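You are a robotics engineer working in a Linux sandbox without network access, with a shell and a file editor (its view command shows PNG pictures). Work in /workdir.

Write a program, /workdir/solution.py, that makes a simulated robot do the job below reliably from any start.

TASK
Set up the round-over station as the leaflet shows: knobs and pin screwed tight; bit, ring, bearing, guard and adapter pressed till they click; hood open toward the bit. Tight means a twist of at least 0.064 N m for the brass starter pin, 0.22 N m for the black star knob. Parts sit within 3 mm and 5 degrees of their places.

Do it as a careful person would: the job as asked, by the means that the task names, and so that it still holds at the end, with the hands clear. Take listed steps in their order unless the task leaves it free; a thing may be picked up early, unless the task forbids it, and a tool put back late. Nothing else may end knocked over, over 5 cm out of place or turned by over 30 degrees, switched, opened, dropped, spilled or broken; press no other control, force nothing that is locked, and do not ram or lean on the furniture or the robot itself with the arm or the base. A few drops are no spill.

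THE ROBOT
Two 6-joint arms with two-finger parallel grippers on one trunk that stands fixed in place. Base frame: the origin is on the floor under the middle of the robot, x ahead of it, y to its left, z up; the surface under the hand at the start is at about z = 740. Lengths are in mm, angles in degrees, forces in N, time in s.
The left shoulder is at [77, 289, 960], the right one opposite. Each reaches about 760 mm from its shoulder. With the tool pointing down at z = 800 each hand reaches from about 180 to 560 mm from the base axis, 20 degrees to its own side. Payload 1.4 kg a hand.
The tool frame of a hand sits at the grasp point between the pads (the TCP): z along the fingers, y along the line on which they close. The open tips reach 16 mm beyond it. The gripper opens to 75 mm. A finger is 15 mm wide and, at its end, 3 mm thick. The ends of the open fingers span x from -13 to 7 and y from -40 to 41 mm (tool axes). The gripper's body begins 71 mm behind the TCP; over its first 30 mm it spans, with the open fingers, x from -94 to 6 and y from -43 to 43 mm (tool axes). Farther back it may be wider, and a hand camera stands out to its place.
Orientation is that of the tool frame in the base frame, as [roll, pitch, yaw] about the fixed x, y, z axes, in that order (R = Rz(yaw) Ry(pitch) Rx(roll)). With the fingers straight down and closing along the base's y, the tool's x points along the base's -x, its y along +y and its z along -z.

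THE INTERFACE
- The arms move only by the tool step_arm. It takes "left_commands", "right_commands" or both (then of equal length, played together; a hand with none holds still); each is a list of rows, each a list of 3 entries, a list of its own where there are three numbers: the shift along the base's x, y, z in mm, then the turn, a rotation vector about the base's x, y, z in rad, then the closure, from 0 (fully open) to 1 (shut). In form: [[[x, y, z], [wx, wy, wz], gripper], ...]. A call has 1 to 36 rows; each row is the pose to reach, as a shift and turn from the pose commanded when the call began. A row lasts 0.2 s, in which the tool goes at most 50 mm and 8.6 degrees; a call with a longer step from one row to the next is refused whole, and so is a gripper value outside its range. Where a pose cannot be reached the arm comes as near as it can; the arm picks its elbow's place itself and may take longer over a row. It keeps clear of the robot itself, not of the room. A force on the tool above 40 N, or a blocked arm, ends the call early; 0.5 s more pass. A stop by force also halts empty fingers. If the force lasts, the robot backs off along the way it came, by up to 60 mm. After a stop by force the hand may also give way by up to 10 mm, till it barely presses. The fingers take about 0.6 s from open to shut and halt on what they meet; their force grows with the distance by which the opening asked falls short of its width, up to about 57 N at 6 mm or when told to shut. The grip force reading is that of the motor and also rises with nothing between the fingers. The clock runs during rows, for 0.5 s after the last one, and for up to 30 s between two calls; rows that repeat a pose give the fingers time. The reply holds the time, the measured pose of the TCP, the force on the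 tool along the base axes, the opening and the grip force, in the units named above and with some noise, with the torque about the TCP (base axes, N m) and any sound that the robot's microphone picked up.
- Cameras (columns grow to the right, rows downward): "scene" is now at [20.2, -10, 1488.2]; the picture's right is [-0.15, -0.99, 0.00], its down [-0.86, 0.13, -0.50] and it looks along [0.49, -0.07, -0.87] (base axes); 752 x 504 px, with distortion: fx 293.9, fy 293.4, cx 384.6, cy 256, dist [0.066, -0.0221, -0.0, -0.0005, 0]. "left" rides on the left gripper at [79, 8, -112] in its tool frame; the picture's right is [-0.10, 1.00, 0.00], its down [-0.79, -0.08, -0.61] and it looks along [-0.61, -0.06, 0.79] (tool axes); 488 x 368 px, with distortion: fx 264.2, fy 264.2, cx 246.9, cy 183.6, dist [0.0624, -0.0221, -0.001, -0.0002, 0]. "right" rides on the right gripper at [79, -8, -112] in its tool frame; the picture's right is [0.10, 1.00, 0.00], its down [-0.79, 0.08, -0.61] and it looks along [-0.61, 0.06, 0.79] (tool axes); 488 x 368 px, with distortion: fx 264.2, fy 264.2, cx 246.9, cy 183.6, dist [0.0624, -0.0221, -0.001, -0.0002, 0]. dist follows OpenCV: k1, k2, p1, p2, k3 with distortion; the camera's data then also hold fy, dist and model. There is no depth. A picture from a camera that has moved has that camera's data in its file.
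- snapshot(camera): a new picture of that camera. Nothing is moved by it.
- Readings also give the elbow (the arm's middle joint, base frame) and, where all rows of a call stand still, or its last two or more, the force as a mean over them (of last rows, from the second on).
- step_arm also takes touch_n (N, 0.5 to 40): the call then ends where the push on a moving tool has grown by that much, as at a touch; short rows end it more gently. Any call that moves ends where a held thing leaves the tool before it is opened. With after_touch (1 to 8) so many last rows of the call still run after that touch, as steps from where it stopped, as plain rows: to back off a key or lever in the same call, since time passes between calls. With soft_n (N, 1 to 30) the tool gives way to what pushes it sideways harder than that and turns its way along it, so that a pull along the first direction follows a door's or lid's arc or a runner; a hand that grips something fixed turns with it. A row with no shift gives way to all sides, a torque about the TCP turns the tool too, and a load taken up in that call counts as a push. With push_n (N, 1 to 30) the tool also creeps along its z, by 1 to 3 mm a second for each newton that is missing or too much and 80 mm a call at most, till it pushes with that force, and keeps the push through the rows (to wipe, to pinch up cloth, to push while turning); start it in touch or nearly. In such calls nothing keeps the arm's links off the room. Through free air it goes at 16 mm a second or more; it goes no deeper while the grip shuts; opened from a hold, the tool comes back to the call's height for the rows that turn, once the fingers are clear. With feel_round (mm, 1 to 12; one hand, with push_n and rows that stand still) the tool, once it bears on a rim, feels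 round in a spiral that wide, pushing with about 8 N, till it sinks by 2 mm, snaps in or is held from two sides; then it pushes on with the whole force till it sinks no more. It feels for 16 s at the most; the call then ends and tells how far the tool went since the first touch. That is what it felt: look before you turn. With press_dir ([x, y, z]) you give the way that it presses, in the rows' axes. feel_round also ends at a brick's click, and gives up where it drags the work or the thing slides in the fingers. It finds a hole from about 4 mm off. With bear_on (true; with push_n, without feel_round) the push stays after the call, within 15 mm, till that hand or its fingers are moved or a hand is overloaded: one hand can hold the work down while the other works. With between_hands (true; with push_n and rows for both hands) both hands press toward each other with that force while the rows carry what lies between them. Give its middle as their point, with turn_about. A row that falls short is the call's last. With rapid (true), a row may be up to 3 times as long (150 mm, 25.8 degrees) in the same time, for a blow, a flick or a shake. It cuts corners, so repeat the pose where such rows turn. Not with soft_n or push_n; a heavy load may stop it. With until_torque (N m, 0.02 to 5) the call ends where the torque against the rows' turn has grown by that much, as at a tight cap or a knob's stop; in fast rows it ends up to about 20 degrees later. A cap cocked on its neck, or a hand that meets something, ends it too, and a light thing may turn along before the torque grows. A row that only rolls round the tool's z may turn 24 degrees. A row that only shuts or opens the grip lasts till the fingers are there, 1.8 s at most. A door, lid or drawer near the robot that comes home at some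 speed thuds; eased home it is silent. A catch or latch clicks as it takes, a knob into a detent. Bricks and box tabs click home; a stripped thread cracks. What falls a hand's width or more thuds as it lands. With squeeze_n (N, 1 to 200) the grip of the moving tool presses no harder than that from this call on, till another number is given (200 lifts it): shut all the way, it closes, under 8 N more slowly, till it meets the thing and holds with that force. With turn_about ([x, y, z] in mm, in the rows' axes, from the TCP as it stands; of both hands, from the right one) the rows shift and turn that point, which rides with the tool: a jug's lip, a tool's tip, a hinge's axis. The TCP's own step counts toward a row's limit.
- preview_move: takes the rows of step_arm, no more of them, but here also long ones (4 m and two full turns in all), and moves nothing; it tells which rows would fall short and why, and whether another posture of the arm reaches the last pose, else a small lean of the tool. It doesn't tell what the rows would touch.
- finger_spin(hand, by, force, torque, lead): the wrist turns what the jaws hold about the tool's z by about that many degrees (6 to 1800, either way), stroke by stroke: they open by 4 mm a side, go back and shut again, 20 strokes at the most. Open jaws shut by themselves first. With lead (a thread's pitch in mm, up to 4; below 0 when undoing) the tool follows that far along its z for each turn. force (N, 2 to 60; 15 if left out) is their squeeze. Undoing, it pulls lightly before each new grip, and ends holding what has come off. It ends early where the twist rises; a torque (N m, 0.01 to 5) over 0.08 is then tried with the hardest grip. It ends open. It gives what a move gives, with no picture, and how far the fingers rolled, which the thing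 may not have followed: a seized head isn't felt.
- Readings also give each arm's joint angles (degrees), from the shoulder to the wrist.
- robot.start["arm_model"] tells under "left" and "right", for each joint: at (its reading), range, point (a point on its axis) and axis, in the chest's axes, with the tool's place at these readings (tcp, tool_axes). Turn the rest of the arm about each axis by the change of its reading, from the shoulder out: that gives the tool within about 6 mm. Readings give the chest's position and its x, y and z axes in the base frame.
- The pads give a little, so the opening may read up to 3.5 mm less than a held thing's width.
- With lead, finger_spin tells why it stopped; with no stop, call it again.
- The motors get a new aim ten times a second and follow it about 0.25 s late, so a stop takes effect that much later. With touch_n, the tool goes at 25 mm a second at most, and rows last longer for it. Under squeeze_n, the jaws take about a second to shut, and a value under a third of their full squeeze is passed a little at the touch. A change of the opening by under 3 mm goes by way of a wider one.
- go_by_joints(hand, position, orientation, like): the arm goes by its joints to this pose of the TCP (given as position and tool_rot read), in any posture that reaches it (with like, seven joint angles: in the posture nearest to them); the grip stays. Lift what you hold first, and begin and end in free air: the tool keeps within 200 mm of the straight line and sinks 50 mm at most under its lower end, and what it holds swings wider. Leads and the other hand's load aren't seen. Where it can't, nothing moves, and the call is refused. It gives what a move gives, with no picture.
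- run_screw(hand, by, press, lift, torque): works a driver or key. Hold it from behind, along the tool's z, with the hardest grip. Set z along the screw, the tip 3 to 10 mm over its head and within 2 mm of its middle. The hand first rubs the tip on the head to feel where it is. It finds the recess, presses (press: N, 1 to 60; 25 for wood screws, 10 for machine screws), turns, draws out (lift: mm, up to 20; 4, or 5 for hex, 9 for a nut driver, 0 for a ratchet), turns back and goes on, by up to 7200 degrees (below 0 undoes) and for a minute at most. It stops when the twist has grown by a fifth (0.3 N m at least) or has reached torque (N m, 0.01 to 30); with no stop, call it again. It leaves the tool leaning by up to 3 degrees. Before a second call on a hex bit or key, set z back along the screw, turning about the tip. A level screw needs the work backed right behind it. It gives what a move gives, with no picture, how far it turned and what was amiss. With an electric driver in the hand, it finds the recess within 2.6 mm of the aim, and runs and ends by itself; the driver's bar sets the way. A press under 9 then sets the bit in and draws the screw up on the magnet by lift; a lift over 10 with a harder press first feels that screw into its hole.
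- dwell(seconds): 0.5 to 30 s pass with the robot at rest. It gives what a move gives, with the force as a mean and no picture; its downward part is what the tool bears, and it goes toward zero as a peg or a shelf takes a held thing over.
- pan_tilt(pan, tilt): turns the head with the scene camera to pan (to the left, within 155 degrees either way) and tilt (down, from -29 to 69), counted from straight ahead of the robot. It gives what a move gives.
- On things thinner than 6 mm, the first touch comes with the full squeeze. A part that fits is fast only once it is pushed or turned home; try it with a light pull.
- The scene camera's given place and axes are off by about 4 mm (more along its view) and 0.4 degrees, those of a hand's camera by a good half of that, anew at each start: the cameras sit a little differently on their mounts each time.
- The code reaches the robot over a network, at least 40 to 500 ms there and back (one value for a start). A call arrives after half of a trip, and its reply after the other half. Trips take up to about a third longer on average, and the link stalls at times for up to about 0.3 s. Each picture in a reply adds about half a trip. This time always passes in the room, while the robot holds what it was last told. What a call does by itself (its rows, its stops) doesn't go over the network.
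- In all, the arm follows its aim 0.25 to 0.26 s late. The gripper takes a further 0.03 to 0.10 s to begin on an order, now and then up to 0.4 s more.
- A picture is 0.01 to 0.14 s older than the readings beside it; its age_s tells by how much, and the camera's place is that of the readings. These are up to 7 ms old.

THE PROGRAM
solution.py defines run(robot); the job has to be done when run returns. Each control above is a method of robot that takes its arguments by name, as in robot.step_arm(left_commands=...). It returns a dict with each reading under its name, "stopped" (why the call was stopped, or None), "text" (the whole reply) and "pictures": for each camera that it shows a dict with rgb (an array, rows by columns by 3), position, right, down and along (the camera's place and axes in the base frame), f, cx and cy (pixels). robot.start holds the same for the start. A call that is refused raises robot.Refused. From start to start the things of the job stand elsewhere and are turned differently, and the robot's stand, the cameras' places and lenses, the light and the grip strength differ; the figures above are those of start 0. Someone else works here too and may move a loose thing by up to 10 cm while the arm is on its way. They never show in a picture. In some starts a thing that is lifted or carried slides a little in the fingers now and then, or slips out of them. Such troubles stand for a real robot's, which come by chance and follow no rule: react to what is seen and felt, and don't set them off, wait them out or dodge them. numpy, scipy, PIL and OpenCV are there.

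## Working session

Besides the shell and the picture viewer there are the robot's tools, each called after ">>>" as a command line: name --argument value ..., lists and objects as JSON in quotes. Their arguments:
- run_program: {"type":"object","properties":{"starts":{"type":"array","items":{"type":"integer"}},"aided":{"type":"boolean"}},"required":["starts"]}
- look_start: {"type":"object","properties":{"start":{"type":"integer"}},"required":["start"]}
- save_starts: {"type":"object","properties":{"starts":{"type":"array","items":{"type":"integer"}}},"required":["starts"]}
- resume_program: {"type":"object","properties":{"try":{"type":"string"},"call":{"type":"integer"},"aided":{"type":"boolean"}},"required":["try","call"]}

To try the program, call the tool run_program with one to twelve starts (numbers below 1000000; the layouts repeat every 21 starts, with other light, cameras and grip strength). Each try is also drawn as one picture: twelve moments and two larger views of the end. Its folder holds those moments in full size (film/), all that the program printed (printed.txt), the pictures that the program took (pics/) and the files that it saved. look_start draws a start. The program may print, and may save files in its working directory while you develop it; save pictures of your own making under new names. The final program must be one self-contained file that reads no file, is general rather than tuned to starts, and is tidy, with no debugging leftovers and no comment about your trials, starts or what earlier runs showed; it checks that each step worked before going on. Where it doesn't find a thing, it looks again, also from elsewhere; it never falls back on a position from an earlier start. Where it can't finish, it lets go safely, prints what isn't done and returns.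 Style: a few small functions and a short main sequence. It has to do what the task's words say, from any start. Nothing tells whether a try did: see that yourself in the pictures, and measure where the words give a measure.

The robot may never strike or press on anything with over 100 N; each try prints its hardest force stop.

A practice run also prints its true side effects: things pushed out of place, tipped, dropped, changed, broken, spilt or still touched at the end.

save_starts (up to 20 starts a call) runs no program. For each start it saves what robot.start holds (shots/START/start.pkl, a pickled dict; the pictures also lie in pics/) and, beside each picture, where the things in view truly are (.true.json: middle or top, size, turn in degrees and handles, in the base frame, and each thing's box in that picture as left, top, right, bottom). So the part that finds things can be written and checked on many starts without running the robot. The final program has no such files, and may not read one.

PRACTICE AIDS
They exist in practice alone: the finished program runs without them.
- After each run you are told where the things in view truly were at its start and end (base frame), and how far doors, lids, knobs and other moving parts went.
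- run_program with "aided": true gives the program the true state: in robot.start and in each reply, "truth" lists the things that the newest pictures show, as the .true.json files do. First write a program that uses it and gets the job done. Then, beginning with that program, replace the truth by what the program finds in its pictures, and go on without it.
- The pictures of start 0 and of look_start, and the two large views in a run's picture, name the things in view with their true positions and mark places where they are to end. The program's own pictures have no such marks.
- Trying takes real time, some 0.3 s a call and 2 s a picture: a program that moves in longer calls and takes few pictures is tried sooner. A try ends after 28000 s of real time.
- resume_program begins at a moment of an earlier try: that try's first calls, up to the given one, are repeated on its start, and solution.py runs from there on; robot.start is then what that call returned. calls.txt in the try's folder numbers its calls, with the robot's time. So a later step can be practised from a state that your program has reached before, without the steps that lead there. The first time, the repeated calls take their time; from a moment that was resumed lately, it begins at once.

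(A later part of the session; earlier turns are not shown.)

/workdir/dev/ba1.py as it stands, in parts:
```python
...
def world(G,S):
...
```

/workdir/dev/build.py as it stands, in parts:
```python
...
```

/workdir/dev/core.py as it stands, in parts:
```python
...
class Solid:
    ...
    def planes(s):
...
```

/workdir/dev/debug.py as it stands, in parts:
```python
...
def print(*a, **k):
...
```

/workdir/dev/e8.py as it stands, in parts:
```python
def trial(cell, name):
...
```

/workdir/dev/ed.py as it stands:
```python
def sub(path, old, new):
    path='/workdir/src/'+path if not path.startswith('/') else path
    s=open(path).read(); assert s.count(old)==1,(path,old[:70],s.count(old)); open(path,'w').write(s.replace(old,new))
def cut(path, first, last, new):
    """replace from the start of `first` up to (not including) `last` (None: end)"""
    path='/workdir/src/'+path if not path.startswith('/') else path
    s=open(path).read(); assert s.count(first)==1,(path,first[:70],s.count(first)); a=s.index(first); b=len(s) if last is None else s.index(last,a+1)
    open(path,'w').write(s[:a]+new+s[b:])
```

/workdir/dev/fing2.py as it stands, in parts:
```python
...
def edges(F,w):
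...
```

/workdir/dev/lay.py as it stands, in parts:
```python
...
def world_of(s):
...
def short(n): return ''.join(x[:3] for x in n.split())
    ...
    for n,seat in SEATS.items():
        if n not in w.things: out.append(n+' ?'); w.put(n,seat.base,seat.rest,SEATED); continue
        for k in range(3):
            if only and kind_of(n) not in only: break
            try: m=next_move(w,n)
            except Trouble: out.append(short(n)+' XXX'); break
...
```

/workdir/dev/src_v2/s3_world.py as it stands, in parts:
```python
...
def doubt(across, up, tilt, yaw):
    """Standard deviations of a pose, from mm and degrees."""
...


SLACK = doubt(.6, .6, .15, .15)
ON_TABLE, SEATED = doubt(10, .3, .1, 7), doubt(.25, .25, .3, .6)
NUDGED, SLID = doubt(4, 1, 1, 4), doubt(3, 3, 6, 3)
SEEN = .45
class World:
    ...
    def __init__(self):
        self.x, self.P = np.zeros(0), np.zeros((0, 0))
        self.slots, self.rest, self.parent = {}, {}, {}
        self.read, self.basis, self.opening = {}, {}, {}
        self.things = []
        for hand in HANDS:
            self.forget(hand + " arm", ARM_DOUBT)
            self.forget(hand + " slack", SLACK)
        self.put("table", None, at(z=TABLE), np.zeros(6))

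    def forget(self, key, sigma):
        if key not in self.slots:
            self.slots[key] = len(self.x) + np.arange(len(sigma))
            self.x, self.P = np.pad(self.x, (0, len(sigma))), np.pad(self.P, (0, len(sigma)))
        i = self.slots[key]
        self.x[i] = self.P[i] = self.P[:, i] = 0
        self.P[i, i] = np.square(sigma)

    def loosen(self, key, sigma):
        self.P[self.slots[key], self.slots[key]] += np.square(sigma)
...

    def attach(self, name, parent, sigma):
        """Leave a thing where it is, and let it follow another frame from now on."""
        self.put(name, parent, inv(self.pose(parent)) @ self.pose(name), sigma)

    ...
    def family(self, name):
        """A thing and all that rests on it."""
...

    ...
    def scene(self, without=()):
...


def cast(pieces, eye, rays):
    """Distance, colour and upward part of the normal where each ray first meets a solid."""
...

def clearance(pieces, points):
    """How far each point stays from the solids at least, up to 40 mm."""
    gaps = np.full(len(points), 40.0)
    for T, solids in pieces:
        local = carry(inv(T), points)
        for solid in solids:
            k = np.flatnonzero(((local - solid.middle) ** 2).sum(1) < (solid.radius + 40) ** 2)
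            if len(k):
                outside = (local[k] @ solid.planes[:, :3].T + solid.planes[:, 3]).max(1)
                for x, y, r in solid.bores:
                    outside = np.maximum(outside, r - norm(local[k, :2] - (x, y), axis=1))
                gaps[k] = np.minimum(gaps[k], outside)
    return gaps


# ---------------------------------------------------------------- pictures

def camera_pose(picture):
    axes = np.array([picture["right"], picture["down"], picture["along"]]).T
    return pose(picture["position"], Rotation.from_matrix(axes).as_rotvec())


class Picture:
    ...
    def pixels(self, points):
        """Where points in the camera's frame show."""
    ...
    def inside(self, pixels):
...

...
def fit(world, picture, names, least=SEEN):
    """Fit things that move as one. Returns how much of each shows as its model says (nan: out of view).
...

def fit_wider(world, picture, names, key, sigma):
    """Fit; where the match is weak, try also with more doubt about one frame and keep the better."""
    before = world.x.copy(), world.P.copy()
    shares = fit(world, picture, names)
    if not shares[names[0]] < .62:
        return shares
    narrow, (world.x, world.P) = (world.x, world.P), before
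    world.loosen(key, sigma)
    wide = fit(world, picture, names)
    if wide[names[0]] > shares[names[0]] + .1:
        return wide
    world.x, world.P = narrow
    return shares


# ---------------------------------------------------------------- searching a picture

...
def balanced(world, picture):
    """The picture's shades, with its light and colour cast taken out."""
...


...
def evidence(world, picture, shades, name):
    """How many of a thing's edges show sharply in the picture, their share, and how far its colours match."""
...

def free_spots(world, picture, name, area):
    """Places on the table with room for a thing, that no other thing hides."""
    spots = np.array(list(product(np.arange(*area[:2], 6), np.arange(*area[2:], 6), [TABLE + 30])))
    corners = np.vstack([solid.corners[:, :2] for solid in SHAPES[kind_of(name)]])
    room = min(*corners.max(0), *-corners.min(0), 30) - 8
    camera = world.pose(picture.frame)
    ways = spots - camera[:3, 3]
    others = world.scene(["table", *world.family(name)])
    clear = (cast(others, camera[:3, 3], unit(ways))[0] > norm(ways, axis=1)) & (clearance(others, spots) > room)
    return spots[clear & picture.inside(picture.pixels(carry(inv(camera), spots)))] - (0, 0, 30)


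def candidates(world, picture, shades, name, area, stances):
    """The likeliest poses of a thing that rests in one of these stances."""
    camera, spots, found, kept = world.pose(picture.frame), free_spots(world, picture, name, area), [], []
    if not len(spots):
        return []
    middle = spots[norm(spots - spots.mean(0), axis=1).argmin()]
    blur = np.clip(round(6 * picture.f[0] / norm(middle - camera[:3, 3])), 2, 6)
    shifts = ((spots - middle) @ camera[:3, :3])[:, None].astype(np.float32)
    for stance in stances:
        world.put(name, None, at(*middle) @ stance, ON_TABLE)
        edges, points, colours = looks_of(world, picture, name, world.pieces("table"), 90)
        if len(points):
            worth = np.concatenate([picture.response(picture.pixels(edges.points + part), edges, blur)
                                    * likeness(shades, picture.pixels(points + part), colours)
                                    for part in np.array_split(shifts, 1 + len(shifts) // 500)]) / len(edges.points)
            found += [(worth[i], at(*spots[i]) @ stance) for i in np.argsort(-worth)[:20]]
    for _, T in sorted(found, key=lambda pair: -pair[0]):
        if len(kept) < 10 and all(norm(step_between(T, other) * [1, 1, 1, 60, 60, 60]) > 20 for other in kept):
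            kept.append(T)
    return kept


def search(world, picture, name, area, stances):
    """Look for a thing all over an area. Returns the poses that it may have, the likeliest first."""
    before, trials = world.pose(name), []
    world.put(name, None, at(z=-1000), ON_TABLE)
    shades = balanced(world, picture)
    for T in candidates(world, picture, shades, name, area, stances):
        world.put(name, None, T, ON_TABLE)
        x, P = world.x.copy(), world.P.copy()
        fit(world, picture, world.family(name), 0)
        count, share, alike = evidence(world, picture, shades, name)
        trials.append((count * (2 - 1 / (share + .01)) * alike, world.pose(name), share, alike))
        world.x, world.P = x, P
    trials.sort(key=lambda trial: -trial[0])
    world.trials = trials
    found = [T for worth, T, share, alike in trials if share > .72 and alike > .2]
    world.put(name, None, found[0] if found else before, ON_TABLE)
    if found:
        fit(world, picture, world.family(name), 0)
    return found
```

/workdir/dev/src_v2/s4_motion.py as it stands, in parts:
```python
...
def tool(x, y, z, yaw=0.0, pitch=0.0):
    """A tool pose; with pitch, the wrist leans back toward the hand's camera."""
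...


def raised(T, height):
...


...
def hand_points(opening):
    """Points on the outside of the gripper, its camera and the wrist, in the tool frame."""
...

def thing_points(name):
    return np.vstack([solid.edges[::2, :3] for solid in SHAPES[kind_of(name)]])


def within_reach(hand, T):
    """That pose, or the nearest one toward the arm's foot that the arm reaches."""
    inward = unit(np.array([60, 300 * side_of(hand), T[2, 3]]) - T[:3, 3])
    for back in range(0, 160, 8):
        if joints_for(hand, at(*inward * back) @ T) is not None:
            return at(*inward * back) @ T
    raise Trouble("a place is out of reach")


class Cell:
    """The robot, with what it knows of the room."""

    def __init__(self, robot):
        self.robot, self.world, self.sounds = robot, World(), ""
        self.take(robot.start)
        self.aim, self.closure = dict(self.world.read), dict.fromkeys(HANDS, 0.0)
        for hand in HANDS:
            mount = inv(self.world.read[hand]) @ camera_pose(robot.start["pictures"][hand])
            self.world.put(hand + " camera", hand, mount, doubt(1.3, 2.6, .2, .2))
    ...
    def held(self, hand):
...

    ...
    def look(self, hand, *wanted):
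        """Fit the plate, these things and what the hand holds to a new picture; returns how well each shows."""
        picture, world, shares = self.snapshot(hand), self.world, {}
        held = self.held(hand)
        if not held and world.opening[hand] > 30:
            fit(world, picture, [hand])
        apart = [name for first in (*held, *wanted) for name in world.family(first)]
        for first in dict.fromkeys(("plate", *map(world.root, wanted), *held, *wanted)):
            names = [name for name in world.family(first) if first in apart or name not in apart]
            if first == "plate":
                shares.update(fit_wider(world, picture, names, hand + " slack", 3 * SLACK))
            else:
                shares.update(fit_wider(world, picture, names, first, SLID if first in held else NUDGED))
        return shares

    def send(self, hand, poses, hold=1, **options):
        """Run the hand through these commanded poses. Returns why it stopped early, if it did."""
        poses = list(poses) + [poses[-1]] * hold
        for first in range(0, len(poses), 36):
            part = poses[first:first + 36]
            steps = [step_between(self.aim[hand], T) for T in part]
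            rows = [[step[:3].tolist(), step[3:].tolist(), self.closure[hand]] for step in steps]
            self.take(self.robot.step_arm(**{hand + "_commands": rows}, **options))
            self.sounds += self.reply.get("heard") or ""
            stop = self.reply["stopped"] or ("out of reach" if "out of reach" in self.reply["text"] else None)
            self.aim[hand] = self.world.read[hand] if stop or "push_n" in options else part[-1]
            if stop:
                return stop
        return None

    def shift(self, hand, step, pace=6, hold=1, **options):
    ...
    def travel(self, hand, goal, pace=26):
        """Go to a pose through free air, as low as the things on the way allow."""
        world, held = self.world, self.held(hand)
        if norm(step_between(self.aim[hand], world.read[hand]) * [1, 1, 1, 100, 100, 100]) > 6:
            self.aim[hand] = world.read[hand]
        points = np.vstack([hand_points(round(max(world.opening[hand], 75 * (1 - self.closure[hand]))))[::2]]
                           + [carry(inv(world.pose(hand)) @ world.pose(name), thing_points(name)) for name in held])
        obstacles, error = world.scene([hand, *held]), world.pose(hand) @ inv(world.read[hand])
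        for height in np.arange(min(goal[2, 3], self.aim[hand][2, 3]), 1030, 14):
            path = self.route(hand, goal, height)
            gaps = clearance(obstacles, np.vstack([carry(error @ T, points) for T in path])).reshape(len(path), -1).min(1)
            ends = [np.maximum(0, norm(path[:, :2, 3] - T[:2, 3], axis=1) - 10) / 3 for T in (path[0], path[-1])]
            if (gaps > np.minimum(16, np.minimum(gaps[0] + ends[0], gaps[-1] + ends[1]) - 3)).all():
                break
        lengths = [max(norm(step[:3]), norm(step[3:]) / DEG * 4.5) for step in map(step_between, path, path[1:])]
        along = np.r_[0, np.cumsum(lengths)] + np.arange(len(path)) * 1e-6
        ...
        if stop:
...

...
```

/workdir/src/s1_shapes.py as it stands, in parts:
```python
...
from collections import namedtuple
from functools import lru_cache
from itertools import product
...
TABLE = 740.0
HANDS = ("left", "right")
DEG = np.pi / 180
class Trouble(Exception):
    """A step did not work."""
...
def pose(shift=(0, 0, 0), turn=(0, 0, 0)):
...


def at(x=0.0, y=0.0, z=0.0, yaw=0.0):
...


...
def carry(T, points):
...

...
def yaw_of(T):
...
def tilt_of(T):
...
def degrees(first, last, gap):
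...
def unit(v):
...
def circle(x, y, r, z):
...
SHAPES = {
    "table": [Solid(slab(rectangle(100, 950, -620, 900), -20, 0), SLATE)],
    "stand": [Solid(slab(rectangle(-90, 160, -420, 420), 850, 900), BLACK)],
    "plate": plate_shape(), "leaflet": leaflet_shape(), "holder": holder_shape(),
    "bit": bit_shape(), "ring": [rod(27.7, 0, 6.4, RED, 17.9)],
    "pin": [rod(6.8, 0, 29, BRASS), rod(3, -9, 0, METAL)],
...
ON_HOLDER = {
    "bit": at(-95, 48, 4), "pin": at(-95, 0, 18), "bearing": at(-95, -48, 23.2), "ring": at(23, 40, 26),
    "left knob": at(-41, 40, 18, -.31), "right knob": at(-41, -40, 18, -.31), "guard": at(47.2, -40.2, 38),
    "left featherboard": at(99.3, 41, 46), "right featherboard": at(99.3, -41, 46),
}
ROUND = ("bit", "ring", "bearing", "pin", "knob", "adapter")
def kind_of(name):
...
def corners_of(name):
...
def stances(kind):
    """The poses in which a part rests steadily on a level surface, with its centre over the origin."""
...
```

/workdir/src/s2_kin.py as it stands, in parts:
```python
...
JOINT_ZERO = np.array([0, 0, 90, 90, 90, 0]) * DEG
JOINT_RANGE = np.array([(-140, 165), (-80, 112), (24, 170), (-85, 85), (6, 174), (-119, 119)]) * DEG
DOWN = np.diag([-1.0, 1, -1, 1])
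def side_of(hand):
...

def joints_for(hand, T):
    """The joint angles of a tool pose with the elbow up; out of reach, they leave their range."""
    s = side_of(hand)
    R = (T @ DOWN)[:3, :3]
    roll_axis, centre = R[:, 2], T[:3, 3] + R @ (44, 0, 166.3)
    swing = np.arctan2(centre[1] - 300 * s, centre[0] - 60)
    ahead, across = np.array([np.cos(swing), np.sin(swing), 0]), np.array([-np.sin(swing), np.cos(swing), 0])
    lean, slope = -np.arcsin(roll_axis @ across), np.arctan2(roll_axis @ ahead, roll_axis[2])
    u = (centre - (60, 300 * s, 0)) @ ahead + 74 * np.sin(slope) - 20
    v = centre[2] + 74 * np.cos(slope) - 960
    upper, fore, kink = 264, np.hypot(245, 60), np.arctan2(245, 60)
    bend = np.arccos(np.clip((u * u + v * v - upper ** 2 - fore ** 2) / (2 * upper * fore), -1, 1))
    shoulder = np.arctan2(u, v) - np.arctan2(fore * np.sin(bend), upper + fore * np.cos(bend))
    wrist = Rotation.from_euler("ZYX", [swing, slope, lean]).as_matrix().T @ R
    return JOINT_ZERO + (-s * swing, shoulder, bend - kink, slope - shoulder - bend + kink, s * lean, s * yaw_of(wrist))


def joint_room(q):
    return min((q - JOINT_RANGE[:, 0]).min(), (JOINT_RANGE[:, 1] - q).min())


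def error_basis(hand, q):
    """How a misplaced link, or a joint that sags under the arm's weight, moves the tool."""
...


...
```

```bash
cd /workdir/dev; python3 - <<'EOF'
from ed import *
# ---- kinematics
cut('s2_kin.py','def joints_for(hand, T):','def error_basis','''def joints_for(hand, T):
    """The joint angles of tool poses with the elbow up; out of reach, they leave their range."""
    s, R = side_of(hand), (T @ DOWN)[..., :3, :3]
    x, y, z = (T[..., :3, 3] + R @ (44, 0, 166.3) - (60, 300 * s, 960)).T
    swing = np.arctan2(y, x)
    wrist = Rotation.from_rotvec(swing[..., None] * (0, 0, -1)) * Rotation.from_matrix(R)
    slope, lean, roll = wrist.as_euler("YXZ").T
    u, v = np.hypot(x, y) + 74 * np.sin(slope) - 20, z + 74 * np.cos(slope)
    upper, fore, kink = 264, np.hypot(245, 60), np.arctan2(245, 60)
    bend = np.arccos(np.clip((u * u + v * v - upper ** 2 - fore ** 2) / (2 * upper * fore), -1, 1))
    shoulder = np.arctan2(u, v) - np.arctan2(fore * np.sin(bend), upper + fore * np.cos(bend))
    q = np.array([-s * swing, shoulder, bend - kink, slope - shoulder - bend + kink, s * lean, s * roll])
    return JOINT_ZERO + q.T


def joint_room(q):
    return np.minimum(q - JOINT_RANGE[:, 0], JOINT_RANGE[:, 1] - q).min(-1)


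''')
# ---- world
p='s3_world.py'
sub(p,'''ON_TABLE, SEATED = doubt(10, .3, .1, 7), doubt(.25, .25, .3, .6)
''','''STANDING, LYING, SEATED = doubt(10, .3, .1, 7), doubt(8, 1, 4, 8), doubt(.25, .25, .3, .6)
''')
sub(p,'''        self.put("table", None, at(z=TABLE), np.zeros(6))
''','''        self.put("table", None, at(z=TABLE), np.zeros(6))
        self.put("stand", None, at(), np.zeros(6))

    def saved(self):
        return {key: value.copy() for key, value in vars(self).items()}

    def restore(self, state):
        self.__dict__ = {key: value.copy() for key, value in state.items()}
''')
cut(p,'''        self.P[i, i] = np.square(sigma)

    def loosen''','    def attach','''        self.loosen(key, sigma)

    def loosen(self, key, sigma):
        """Add doubt; that about a thing counts along the base axes."""
        i = self.slots[key]
        axes = np.kron(np.eye(2), self.pose(key)[:3, :3]) if key in self.things else np.eye(len(i))
        self.P[np.ix_(i, i)] += axes.T * np.square(sigma) @ axes

    def put(self, name, parent, rest, sigma):
        self.parent[name], self.rest[name] = parent, rest
        if kind_of(name) in SHAPES and name not in self.things:
            self.things.append(name)
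        self.forget(name, sigma)

''')
cut(p,'def clearance(pieces, points):','# ---------------------------------------------------------------- pictures','''def clearance(pieces, points):
    """How far each point stays from the solids at least, up to 40 mm."""
    gaps = np.full(len(points), 40.0)
    for T, solids in pieces:
        corners, local = np.vstack([solid.corners for solid in solids]), carry(inv(T), points)
        near = np.flatnonzero(((local > corners.min(0) - 40) & (local < corners.max(0) + 40)).all(1))
        for solid in solids if len(near) else ():
            k = near[((local[near] - solid.middle) ** 2).sum(1) < (solid.radius + 40) ** 2]
            outside = (local[k] @ solid.planes[:, :3].T + solid.planes[:, 3]).max(1)
            for x, y, r in solid.bores:
                outside = np.maximum(outside, r - norm(local[k, :2] - (x, y), axis=1))
            gaps[k] = np.minimum(gaps[k], outside)
    return gaps


def gaps_at(pieces, poses, points):
    """The clearance of a body with these points, at each of some poses."""
    placed = points @ poses[:, :3, :3].transpose(0, 2, 1) + poses[:, None, :3, 3]
    return clearance(pieces, placed.reshape(-1, 3)).reshape(len(poses), len(points)).min(1)


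''')
cut(p,'def fit_wider(','# ---------------------------------------------------------------- searching','''def best_fit(world, picture, names, enough, second_thoughts):
    """Fit; where the match is weak, try again after each of some changes to the world, and keep the best."""
    before, shares = world.saved(), fit(world, picture, names)
    to_beat, after = shares[names[0]] + .1, world.saved()
    for change in second_thoughts if shares[names[0]] < enough else ():
        world.restore(before)
        change()
        other = fit(world, picture, names)
        if other[names[0]] > to_beat:
            shares, to_beat, after = other, other[names[0]], world.saved()
    world.restore(after)
    return shares


def second_thoughts(world, name):
    """Ways in which a thing may have moved: nudged, spun, or slid and tipped in the fingers."""
    T, parent = world.pose(name), world.parent[name]
    poses = [T @ at(yaw=spin) for spin in degrees(0, {"bit": 160, "knob": 60}.get(kind_of(name), 0), 18)]
    if parent in HANDS:
        pads = world.pose(parent) @ at(z=8)
        poses += [at(z=-slide) @ T for slide in (7, 14, 21)]
        poses += [pads @ pose(turn=(0, tip * DEG, 0)) @ inv(pads) @ T for tip in (-36, -18, 18, 36)]
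    sigma = SLID if parent in HANDS else NUDGED
    return [partial(world.put, name, parent, inv(world.pose(parent)) @ guess, sigma) for guess in poses]


''')
cut(p,'def free_spots(','def candidates(','''def surface(world, name, places):
    """The points that a thing would land on from above at these places, and whether it is level there."""
    sky = np.array([400, 0, 1e6])
    rays = unit(np.c_[places, np.full(len(places), TABLE)] - sky)
    depth, _, up = cast(world.scene([*world.family(name), *HANDS]), sky, rays)
    return sky + rays * np.minimum(depth, sky[2])[:, None], up > .99


def free_spots(world, picture, name, area):
    """Level places with room for a thing, that no other thing hides. The area also gives their greatest height."""
    spots, level = surface(world, name, list(product(np.arange(*area[:2], 6), np.arange(*area[2:4], 6))))
    probes = spots[level & (spots[:, 2] < area[4])] + (0, 0, 30)
    room = min(*corners_of(name).max(0)[:2], *-corners_of(name).min(0)[:2], 30) - 8
    camera, others = world.pose(picture.frame), world.scene(["table", *world.family(name)])
    ways = probes - camera[:3, 3]
    clear = (cast(others, camera[:3, 3], unit(ways))[0] > norm(ways, axis=1)) & (clearance(others, probes) > room)
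    return probes[clear & picture.inside(picture.pixels(carry(inv(camera), probes)))] - (0, 0, 30)


''')
sub(p,'''def candidates(world, picture, shades, name, area, stances):
    """The likeliest poses of a thing that rests in one of these stances."""''','''def candidates(world, picture, shades, name, area, poses):
    """The likeliest places of a thing that rests in one of these poses."""''')
sub(p,'''    for stance in stances:
        world.put(name, None, at(*middle) @ stance, ON_TABLE)''','''    for stance in poses:
        world.put(name, None, at(*middle) @ stance, STANDING)''')
cut(p,'def search(',None,'''def try_pose(world, picture, shades, name, T):
    """Fit a thing from a guess. Returns how much speaks for it there (0: too little), and the fitted world."""
    before = world.saved()
    world.put(name, None, T, STANDING if tilt_of(T) < DEG else LYING)
    fit(world, picture, world.family(name), 0)
    count, share, alike = evidence(world, picture, shades, name)
    after = world.saved()
    world.restore(before)
    return (count * (2 - 1 / share) * alike if share > .72 and alike > .2 else 0), after


def search(world, picture, name, area, poses, guesses=()):
    """Look for a thing all over an area, and at some guessed poses. Returns whether it was found."""
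    before = world.saved()
    world.put(name, None, at(z=-1000), STANDING)
    shades = balanced(world, picture)
    guesses = [*guesses, *candidates(world, picture, shades, name, area, poses)]
    trials = [try_pose(world, picture, shades, name, T) for T in guesses]
    worth, after = max([(0, before), *trials], key=lambda trial: trial[0])
    world.restore(after)
    return worth > 0


''')
sub('s1_shapes.py','from functools import lru_cache','from functools import lru_cache, partial')
# ---- motion
p='s4_motion.py'
cut(p,'def thing_points(name):','class Cell:','''def thing_points(name):
    return np.vstack([solid.edges[::2, :3] for solid in SHAPES[kind_of(name)]])


def within_reach(hand, T):
    """That pose, or the nearest one toward the arm's foot that the arm reaches."""
    inward = unit(np.array([60, 300 * side_of(hand), T[2, 3]]) - T[:3, 3])
    poses = np.array([at(*inward * back) @ T for back in range(0, 160, 8)])
    return poses[np.minimum(joint_room(joints_for(hand, poses))[:], 0).argmax()]


def strain(hand, poses, obstacles, opening, lifts=(0, 45)):
    """How awkward tool poses are, with the lifts over them: infinite if out of reach or in collision."""
    q = np.array([joints_for(hand, raised(poses, lift)) for lift in lifts])
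    room, gap = joint_room(q).min(0) / DEG, np.full(len(poses), -1.0)
    fine = (room > 0) & (abs(q[..., 5]).max(0) < 113 * DEG)
    gap[fine] = gaps_at(obstacles, poses[fine], hand_points(opening))
    cost = 6 / (np.maximum(gap, -.5) + 1.5) + 12 / (abs(room) + 2) + .3 * abs(q[0, :, 4] - np.pi / 2)
    return np.where(gap > -.5, cost, np.inf)


''')
sub(p,'joint_room(joints_for(hand, poses))[:]','joint_room(joints_for(hand, poses))')
cut(p,'            if first == "plate":','        return shares','''            loose_arm = [partial(world.loosen, hand + " slack", 3 * SLACK)]
            changes = loose_arm if first == "plate" else second_thoughts(world, first)
            shares.update(best_fit(world, picture, names, .72 if first in held else .62, changes))
''')
sub(p,'''            if stop:
                return stop
        return None
''','''            for name in self.held(hand):
                if self.world.opening[hand] < 4 or "left the tool" in (stop or ""):
                    self.world.attach(name, None, NUDGED)
                    raise Trouble(f"the {name} slipped out of the fingers")
            if stop:
                return stop
        return None
''')
sub(p,'''            gaps = clearance(obstacles, np.vstack([carry(error @ T, points) for T in path])).reshape(len(path), -1).min(1)
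''','''            gaps = gaps_at(obstacles, error @ path, points)
''')
EOF
cat > /workdir/src/s5_plan.py <<'EOF'
# ---------------------------------------------------------------- the leaflet's steps, and how to grip for them

# A part rests on a base. It meets its guide `entry` higher, coming from `aside` along x,
# and ends `short` of its rest until it is screwed or pressed home.
Place = namedtuple("Place", "base rest entry aside short", defaults=(0, 0, 0))
SEATS = {
    "bit": Place("plate", at(0, 0, -33.8), 22.4, short=3),
    "ring": Place("plate", at(0, 0, -6.4), 6.4, short=4),
    "bearing": Place("bit", at(0, 0, 40.3), 9.1, short=3),
    "pin": Place("plate", at(-50, -65), 9, short=6),
    "fence": Place("plate", at(68), 15.5),
    "left knob": Place("plate", at(68, 100, 5.7), 9.8, short=6),
    "right knob": Place("plate", at(68, -100, 5.7), 9.8, short=6),
    "hood": Place("fence", at(-11.9), 5.7, aside=5),
    "adapter": Place("hood", at(0, 0, 35.1), 19, short=3),
    "right featherboard": Place("fence", at(-49.4, -92, 49.9), 9, aside=-4),
    "left featherboard": Place("fence", at(-49.4, 92, 49.9), 9, aside=-4),
    "guard": Place("fence", at(-49.4, 0, 49.9), 9, short=3),
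}
CLICKS = ("bit", "ring", "bearing", "adapter", "guard")
THREADS = {"pin": (.16, 1.0), "knob": (.4, 1.5)}  # the twist to reach (N m), and degrees a row for the last stroke


class Grip:
    """Where the fingers take a part, in its frame: their width, how low their tips go, how far they overlap it."""

    def __init__(self, width, low, pad, yaws=(0,), x=0, ys=(0,)):
        self.width, self.low, self.pad, self.yaws, self.x, self.ys = width, low, pad, yaws, x, ys
        self.wide, self.loose = round(min(75, width + 16)), round(width + 8)

    def tool_on_part(self, yaw, pitch, y, pad):
        T = tool(self.x, y, self.low, yaw, pitch) @ at(-.5 + .36 * pad, 0, -16 + .93 * pad)
        lowest = carry(T, np.array([(6.5, 0, 16), (-5, 0, 16), (-13, 0, 8)]))[:, 2].min()
        return raised(T, max(self.low - lowest, 3))


ALL_ROUND, ALONG, ACROSS = degrees(-180, 168, 12), degrees(0, 180, 180), degrees(90, 270, 180)
GRIPS = {
    "bit": [Grip(32.4, 27.5, 4)],
    "ring": [Grip(55.4, 2.5, 2)],
    "bearing": [Grip(19, .5, 4)],
    "pin": [Grip(13.6, 13, 8)],
    "knob": [Grip(34, 39, 9)],
    "adapter": [Grip(34.4, 28, 9)],
    "hood": [Grip(31.6, 38, 8, degrees(-180, 165, 15))],
    "fence": [Grip(18, 29, 11, ACROSS, -49.4, (0, -15, 15, -30, 30))],
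    "featherboard": [Grip(22.2, 13, 8, ALONG), Grip(16.2, 13, 8, ACROSS)],
    "guard": [Grip(50, 4, 7, ALONG), Grip(17.1, 6, 6, ACROSS)],
}
Move = namedtuple("Move", "name hand grip hold start place end final")


@lru_cache
def holds_of(kind, grip):
    """The tool poses on a part in which the hand keeps off the rest of it, and how insecure each is."""
    options = list(product(grip.yaws, degrees(-130, 130, 5), grip.ys, {grip.pad, min(grip.pad, 4)}))
    holds = np.array([grip.tool_on_part(*option) for option in options])
    costs = np.array([abs(y) / 30 + (grip.pad - pad) for _, _, y, pad in options])
    free = gaps_at([(at(), SHAPES[kind])], holds, hand_points(grip.loose)) > 0
    return holds[free], costs[free]


def spins_of(kind, T):
    """The turns about its own axis that are worth trying for a part at a pose."""
    if kind not in ROUND:
        return np.zeros(1)
    return ALL_ROUND if abs(T[2, 2]) > .85 else np.arctan2(T[2, 1], T[2, 0]) + ALONG


def rate(world, name, T, liked, seat=False):
    """For each hand, grip and hold: the cost of having the part at a pose, and the best turn for it there."""
    kind, obstacles, costs = kind_of(name), world.scene([*world.family(name), *HANDS]), []
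    spins = spins_of(kind, T)
    for hand, grip in product(HANDS, GRIPS[kind]):
        holds, insecure = holds_of(kind, grip)
        tools = np.array([T @ at(yaw=spin) for spin in spins]) @ holds[:, None]
        cost = insecure[:, None] / 2 + abs(np.arcsin(np.clip(-tools[..., 2, 0], -1, 1)) - liked) / (24 * DEG)
        steep = (tools[..., 2, 2] < -.45) & (abs(tools[..., 2, 1]) < .45)
        cost[~steep] = np.inf
        if steep.any():
            cost[steep] += strain(hand, tools[steep], obstacles, grip.loose if seat else grip.wide)
        costs.append(cost)
    costs = np.vstack(costs)
    short_strokes = 25 / np.maximum(np.isfinite(costs).sum(1) - 3, .1) * (seat and kind in THREADS)
    return costs.min(1) + short_strokes, spins[costs.argmin(1)]


def has_room(world, name, place, margin):
    points = carry(world.pose(place.base) @ place.rest, thing_points(name))
    return clearance(world.scene(["table", *world.family(name), *HANDS]), points).min() > margin


def table_spots(world, name):
    """Free spots on the table in front of the robot, the nearest to its middle first."""
    spots = sorted(product((270, 310), range(-300, 301, 25)), key=lambda spot: abs(spot[1]))
    others = world.scene(["table", *world.family(name), *HANDS])
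    return [spot for spot in spots if clearance(others, carry(at(*spot, TABLE + 15), circle(0, 0, 30, 0)[:, :3])).min() > 20]


def stopovers(world, name):
    """Places where a part can be set down to be gripped anew."""
    kind, T = kind_of(name), world.pose(name)
    if name == "fence":
        x, y = T[:2, 3]
        places = [Place("table", at(a, b, 0, yaw_of(T) - turn))
                  for a, b, turn in product(np.arange(330, x + 20, 30), (y + 10, y + 40, y + 70), degrees(0, 30, 15))]
        return [place for place in places if has_room(world, name, place, 12)]
    places = [Place("holder", rest, 14) for other, rest in ON_HOLDER.items() if kind_of(other) == kind]
    places += [seat for other, seat in SEATS.items() if kind_of(other) == kind and name not in CLICKS]
    spots = table_spots(world, name)
    for spot, stance in product(spots[:1] + sorted(spots, key=lambda spot: norm(spot - T[:2, 3]))[:1], stances(kind)):
        yaws = degrees(0, 0 if kind in ROUND and abs(stance[2, 2]) > .99 else 330, 30)
        places += [Place("table", at(*spot, 0, yaw) @ stance) for yaw in yaws]
    return [place for place in places if place.base == "table" or has_room(world, name, place, -3)]


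def next_move(world, name, liked):
    """The move into the part's seat or, if no grip serves for that, to the best stopover on the way.

    The tool's pitch is kept near the liked one.
    """
    kind, parent, places = kind_of(name), world.parent[name] or "table", [SEATS[name]]
    rated = lambda place, seat: rate(world, name, raised(world.pose(place.base) @ place.rest, place.short), liked, seat)
    start = Place(parent, inv(world.pose(parent)) @ world.pose(name), 14 * (parent != "table"))
    (takes, take_spins), ratings = rated(start, False), [rated(places[0], True)]
    if (takes + ratings[0][0]).min() > 40:
        places += stopovers(world, name)
        ratings += [rated(place, False) for place in places[1:]]
    sets, set_spins = map(np.array, zip(*ratings))
    onward = np.r_[0, np.full(len(places) - 1, np.inf)]
    for _ in range(2):
        onward[1:] = (sets[1:] + (sets + onward[:, None]).min(0)).min(1) + [8 + place.entry / 4 for place in places[1:]]
    total = takes + sets + onward[:, None]
    if np.isinf(total.min()):
        raise Trouble(f"no grip brings the {name} to its place")
    p, h = np.unravel_index(total.argmin(), total.shape)
    hand, grip, hold = [(hand, grip, T) for hand, grip in product(HANDS, GRIPS[kind]) for T in holds_of(kind, grip)[0]][h]
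    end = places[p].rest @ at(yaw=set_spins[p, h] - take_spins[h])
    return Move(name, hand, grip, at(yaw=take_spins[h]) @ hold, start, places[p], end, p == 0)


EOF
sed -i 's/ON_TABLE/STANDING/g' /workdir/src/s6_job.py lay.py
python3 - <<'EOF'
from ed import *
cut('/workdir/dev/lay.py',"            try: m=next_move","        w.put(n,seat.base,seat.rest,SEATED)\n    print",'''            try: m=next_move(w,n,8*DEG)
            except Trouble: out.append(short(n)+' XXX'); break
            A,B=w.pose(n)@m.hold@DOWN,w.pose(m.place.base)@m.end@m.hold@DOWN
            out.append('%s %s p%.0f %.0f>%.0f'%(short(n),m.hand[0],np.arcsin(A[2,0])/DEG,yaw_of(A)/DEG,yaw_of(B)/DEG)+('' if m.final else ' via %s %.0f,%.0f t%.0f'%(m.place.base,*m.end[:2,3],tilt_of(m.end)/DEG)))
            w.put(n,m.place.base,m.end,SEATED)
            if m.final: break
''')
EOF
python3 lay.py "[0,1,2,12]"
```

```text
0 bit l p10 -5>-36 | rin l p0 19>-144 | bea l p10 19>-48 | pin l p15 -17>-48 | fen r p10 4>4 via table 330,-312 t0 | fen r p-15 4>-90 | lefkno l p15 1>-12 | rigkno r p35 61>24 | hoo r p15 12>0 | ada r p20 15>36 | rigfea l p40 -83>-90 | leffea l p10 -83>-90 | gua l p20 7>0 17s
1 bit l p25 -40>-48 | rin l p25 -16>-48 | bea r p10 80>36 | pin r p20 56>12 | fen r p5 -6>-90 | lefkno r p35 62>24 | rigkno r p15 50>0 | hoo r p5 -6>0 | ada r p10 8>24 | rigfea r p50 -4>0 | leffea l p20 -4>0 | gua r p35 -4>0 9s
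2 bit l p25 -18>-36 | rin l p25 -18>-36 | bea r p30 54>36 | pin r p40 54>24 | fen r p5 -2>-90 | lefkno l p40 -12>-24 | rigkno r p35 48>12 | hoo r p20 20>0 | ada r p20 1>24 | rigfea l p60 -18>0 | leffea l p25 -18>0 | gua l p40 -18>0 8s
12 bit l p15 -3>-36 | rin l p15 9>-36 | bea l p15 -3>-36 | pin l p15 -15>-48 | fen r p5 -5>-35 via table 330,-216 t0 | fen l p40 -35>-90 | lefkno l p25 3>-12 | rigkno r p60 39>24 | hoo r p30 17>15 | ada r p35 17>36 | rigfea l p40 -3>0 | leffea l p25 -3>0 | gua l p20 -3>0 11s
```

```bash
cd /workdir/dev; python3 - <<'EOF'
from ed import *
sub('s5_plan.py','max(self.low - lowest, 3))','max(self.low - lowest, .9 * pad))')
sub('s5_plan.py','''        cost = insecure[:, None] / 2 + abs(np.arcsin(np.clip(-tools[..., 2, 0], -1, 1)) - liked) / (24 * DEG)
''','''        pitch = np.arcsin(np.clip(-tools[..., 2, 0], -1, 1)) / DEG
        cost = insecure[:, None] / 2 + abs(pitch - liked) / 24 + np.maximum(abs(pitch) - 45, 0) / 3
''')
sub('/workdir/dev/lay.py','8*DEG','8')
EOF
(python3 lay.py "range(0,10)" > /tmp/l1.txt &  python3 lay.py "range(10,20)" > /tmp/l2.txt; wait); cat /tmp/l1.txt /tmp/l2.txt | sed 's/ -\?[0-9]*>-\?[0-9]*//g'
```

```text
0 bit l p10 | rin l p15 | bea l p10 | pin l p15 | fen r p10 via table 330,-312 t0 | fen r p-15 | lefkno l p15 | rigkno r p35 | hoo r p15 | ada r p20 | rigfea l p40 | leffea l p10 | gua l p20 15s
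1 bit l p25 | rin l p25 | bea r p10 | pin r p20 | fen r p5 | lefkno r p35 | rigkno r p15 | hoo r p5 | ada r p10 | rigfea r p45 | leffea l p20 | gua r p35 8s
2 bit l p25 | rin l p25 | bea r p30 | pin r p40 | fen r p5 | lefkno l p40 | rigkno r p35 | hoo r p20 | ada r p20 | rigfea l p60 | leffea l p25 | gua l p40 6s
3 bit l p10 | rin l p15 | bea l p10 | pin l p15 | fen r p10 via table 330,-341 t0 | fen r p-15 | lefkno l p20 | rigkno r p45 | hoo r p15 | ada r p25 | rigfea l p40 | leffea l p25 | gua l p20 8s
4 bit l p10 | rin l p15 | bea l p10 | pin l p15 | fen r p10 via table 330,-282 t0 | fen r p-15 | lefkno l p20 | rigkno r p45 | hoo r p15 | adapter ? | rigfea l p40 | leffea l p25 | gua l p20 9s
5 bit l p10 | rin l p15 | bea l p10 | pin l p15 | fen r p-15 | lefkno l p15 | rigkno r p30 | hoo r p15 | ada r p20 | rigfea l p40 | leffea l p10 | gua l p20 9s
6 bit l p25 | rin l p30 | bea r p30 | pin r p40 | fen r p5 | lefkno l p40 | rigkno r p40 | hoo r p20 | ada r p20 | rigfea l p60 | leffea l p30 | gua l p40 6s
7 bit l p25 | rin l p25 | bea r p15 | pin r p25 | fen r p5 | lefkno r p40 | rigkno r p25 | hoo r p10 | ada r p15 | rigfea r p60 | leffea l p20 | gua l p45 7s
8 bit l p10 | rin l p15 | bea l p10 | pin r p25 | fen r p-10 | lefkno l p15 | rigkno r p25 | hoo r p15 | ada r p20 | rigfea l p40 | leffea l p10 | gua l p20 9s
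9 bit l p10 | rin l p15 | bea l p10 | pin l p15 | fen r p10 via table 330,-301 t0 | fen r p-15 | lefkno l p15 | rigkno r p30 | hoo r p15 | ada r p20 | rigfea l p40 | leffea l p10 | gua l p20 11s
10 bit l p10 | rin l p15 | bea l p10 | pin l p15 | fen r p10 via table 330,-296 t0 | fen r p-15 | lefkno l p20 | rigkno r p40 | hoo r p15 | ada r p20 | rigfea l p40 | leffea l p20 | gua l p20 14s
11 bit l p10 | rin l p15 | bea l p10 | pin l p15 | fen r p10 via table 330,-295 t0 | fen r p-15 | lefkno l p15 | rigkno r p35 | hoo r p15 | ada r p20 | rigfea l p40 | leffea l p10 | gua l p20 9s
12 bit l p15 | rin l p15 | bea l p15 | pin l p15 | fen r p5 via table 330,-216 t0 | fen l p40 | lefkno l p25 | rigkno l p45 | hoo r p30 | ada r p35 | rigfea l p40 | leffea l p25 | gua l p20 7s
13 bit l p10 | rin l p15 | bea l p10 | pin l p15 | fen r p-15 | lefkno l p20 | rigkno r p45 | hoo r p15 | ada r p20 | rigfea l p40 | leffea l p15 | gua l p20 7s
14 bit l p10 | rin l p15 | bea l p10 | pin l p15 | fen r p10 via table 360,-287 t0 | fen r p-15 | lefkno l p20 | rigkno r p45 | hoo r p15 | ada r p20 | rigfea l p40 | leffea l p25 | gua l p20 9s
15 bit l p25 | rin l p25 | bea r p15 | pin r p20 | fen r p10 | lefkno r p40 | rigkno r p25 | hoo r p10 | ada r p10 | rigfea r p55 | leffea l p25 | gua l p45 7s
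16 bit l p25 | rin l p25 | bea r p25 | pin r p35 | fen r p10 | lefkno l p40 | rigkno r p30 | hoo r p20 | ada r p30 | rigfea r p40 | leffea l p25 | gua l p40 7s
17 bit l p25 | rin l p25 | bea r p20 | pin r p25 | fen r p20 via table 420,-358 t0 | fen r p0 | lefkno l p40 | rigkno r p35 | hoo r p20 | adapter ? | rigfea l p60 | leffea l p25 | gua l p40 10s
18 bit l p10 | rin l p15 | bea l p10 | pin l p15 | fen r p10 via table 330,-330 t0 | fen r p-15 | lefkno l p20 | rigkno r p40 | hoo r p15 | ada r p20 | rigfea l p40 | leffea l p20 | gua l p20 10s
19 bit l p10 | rin l p15 | bea l p10 | pin l p15 | fen r p10 via table 330,-304 t0 | fen r p-15 | lefkno l p15 | rigkno r p25 | hoo r p15 | ada r p20 | rigfea l p40 | leffea l p10 | gua l p20 11s
```

```bash
cd /workdir/dev; python3 - <<'EOF'
from ed import *
sub('s5_plan.py','.min() > 40:','.min() > 15:')
EOF
cat > lay2.py <<'EOF'
from lay import *
rng=np.random.default_rng(int(sys.argv[3]) if len(sys.argv)>3 else 0)
for n in sys.argv[1].split(','):
  n=n.replace('_',' ')
  for st in stances(kind_of(n)):
    out=[]; t=time.time()
    for trial in range(int(sys.argv[2])):
        s=int(rng.choice([0,1,2,12,5,8])); w=world_of(s)
        for m,seat in SEATS.items():
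            if m==n: break
            w.put(m,seat.base,seat.rest,SEATED)
        a,b=w.pose(n)[:2,3],(w.pose(SEATS[n].base)@SEATS[n].rest)[:2,3]
        for _ in range(100):
            p=a+(b-a)*rng.uniform()+rng.normal(size=2)*35; P,lev=surface(w,n,[p]); T=at(*P[0],rng.uniform(-3.14,3.14))@st
            if lev[0] and P[0,2]<785 and clearance(w.scene([n,*HANDS]),carry(T,thing_points(n))).min()>-.5: break
        w.put(n,None,T,LYING); steps=[]
        for k in range(4):
            try: m=next_move(w,n,8)
            except Trouble: steps.append('XXX(%d:%d,%d,%d y%d)'%(s,*P[0],yaw_of(T@inv(st))/DEG)); break
            A,B=w.pose(n)@m.hold,w.pose(m.place.base)@m.end@m.hold
            steps.append('%s%.0f>%.0f%s'%(m.hand[0],-np.arcsin(A[2,0])/DEG,-np.arcsin(B[2,0])/DEG,'' if m.final else m.place.base[0].upper()))
            w.put(n,m.place.base,m.end,SEATED)
            if m.final: break
        out.append(' '.join(steps))
    print(n,np.round(st[2,:3],1).tolist(),' | '.join(out),'%.0fs'%((time.time()-t)/int(sys.argv[2])),flush=True)
EOF
(timeout 560 python3 lay2.py bit,bearing,pin,left_knob,ring,adapter 4 > /tmp/l1.txt & timeout 560 python3 lay2.py left_featherboard,guard,hood 3 > /tmp/l2.txt; wait); cat /tmp/l1.txt /tmp/l2.txt
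```

```text
bit [0.8, -0.5, 0.4] l43>-25 | r-38>30 | r-33>35 | l38>-30 1s
bit [-0.4, 0.7, -0.6] l-0>-0T r-25>37T l-33>35 | XXX(8:337,207,757 y-58) | l20>-42T l-33>35 | l-0>-0T r-25>37T l-23>45 7s
bit [-0.0, 0.0, 1.0] r20>20 | r10>10 | l10>10 | l10>10 1s
bearing [0.0, 0.0, 1.0] r10>10 | r15>15 | r10>10 | r10>10 2s
bearing [-1.0, 0.1, 0.0] l25>25T l-45>45 | l45>-45 | l25>25T r45>-45 | r-35>55 3s
pin [-1.0, -0.1, 0.0] l5>5T r-40>50 | r5>5T l-40>50 | l45>-45 | l-40>50 5s
pin [-0.0, 0.0, -1.0] l-50>40T l-40>50 | r-55>35T r-40>50 | l-50>40T r-40>50 | l-60>30T l-40>50 7s
left knob [-0.8, 0.6, 0.1] l7>7T l-37>45 | l-42>40 | l-32>50 | l8>8T l-37>45 4s
left knob [-0.0, 0.0, -1.0] l-50>48T l-42>40 | XXX(12:592,96,779 y172) | XXX(12:519,205,739 y-8) | l-50>48T r-27>55 8s
left knob [0.0, 0.0, 1.0] l40>40 | l40>40 | r30>30 | l40>40 1s
ring [0.0, 0.0, 1.0] l20>20 | r15>15 | l15>15 | l20>20 1s
adapter [0.0, 0.0, 1.0] r35>35 | r20>20 | r15>15 | r25>25 1s
adapter [-1.0, 0.1, 0.0] XXX(0:606,-177,739 y77) | r45>-45 | r40>40T r-45>45 | r5>5T r-45>45 4s
adapter [-0.0, 0.0, -1.0] XXX(1:578,-305,739 y113) | XXX(12:466,-174,739 y-110) | XXX(2:458,-277,739 y10) | XXX(0:571,-57,779 y20) 4s
left featherboard [1.0, 0.0, 0.0] XXX(8:471,240,757 y41) | XXX(12:566,339,757 y-17) | XXX(8:403,108,779 y62) 6s
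left featherboard [-0.9, 0.0, 0.5] r-13>45 | XXX(2:586,30,779 y26) | l-18>40 3s
left featherboard [0.0, 1.0, 0.0] XXX(0:522,140,739 y-98) | l45>-45 | XXX(2:534,116,757 y-4) 4s
left featherboard [0.0, -1.0, 0.0] l-0>-0T r45>-45F r30>30 | XXX(5:554,145,739 y-42) | l5>5T r45>-45F r30>30 12s
guard [0.3, 0.0, -1.0] XXX(8:394,67,779 y-125) | XXX(1:418,84,757 y-45) | XXX(2:457,135,757 y-78) 10s
guard [-0.3, 0.0, 1.0] r28>30 | r22>40 | l19>20 1s
guard [-0.0, 0.0, -1.0] r-50>40T l-40>50 | XXX(12:427,42,779 y104) | XXX(12:518,267,757 y134) 9s
guard [-1.0, 0.0, 0.0] l10>10T l-40>50 | l30>-42T l7>25 | l30>30T r-40>50 10s
guard [0.0, 1.0, -0.0] l3>3T l-47>45 | l3>3T l-47>45 | l-37>55 6s
guard [0.0, -1.0, -0.0] XXX(0:417,8,779 y-54) | l3>3T r-42>50 | XXX(12:613,222,757 y-168) 9s
hood [-1.0, 0.0, 0.0] r5>5T r-45>45 | l5>5T r-45>45 | r5>5T r-45>45 25s
hood [-0.8, 0.0, -0.6] r-29>5T r-45>45 | XXX(2:378,-256,739 y59) | XXX(2:447,-183,779 y141) 21s
hood [0.0, 0.0, 1.0] l25>25 | r15>15 | r15>15 1s
hood [-0.0, 0.0, -1.0] XXX(0:331,-206,739 y176) | XXX(0:413,-234,739 y-144) | XXX(0:429,-219,739 y81) 28s
hood [0.0, 0.8, -0.6] r-31>5T l38>-50 | l-31>5T l-34>55 | r-30>5T l-45>45 28s
```

```bash
cd /workdir/dev; python3 - <<'EOF'
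from ed import *
sub('s5_plan.py','''    for _ in range(2):
        onward[1:] = (sets[1:] + (sets + onward[:, None]).min(0)).min(1) + [8 + place.entry / 4 for place in places[1:]]
''','''    risks = [8 + place.entry / 4 + 10 * (tilt_of(place.rest) > DEG) for place in places[1:]]
    for _ in range(2):
        onward[1:] = (sets[1:] + (sets + onward[:, None]).min(0)).min(1) + risks
''')
EOF
python3 lay.py "[2,6,15,17]" featherboard; python3 build.py -
```

```text
2 rigfea l p25 -18>0 via fence -49,92 t0 | rigfea r p30 0>0 | leffea l p25 -18>0 7s
6 rigfea l p30 -6>0 via fence -49,92 t0 | rigfea r p30 0>0 | leffea l p30 -6>0 6s
15 rigfea r p55 5>0 | leffea l p25 5>0 5s
17 adapter ? | rigfea l p30 14>0 via fence -49,92 t0 | rigfea r p30 0>0 | leffea l p25 14>0 4s
```

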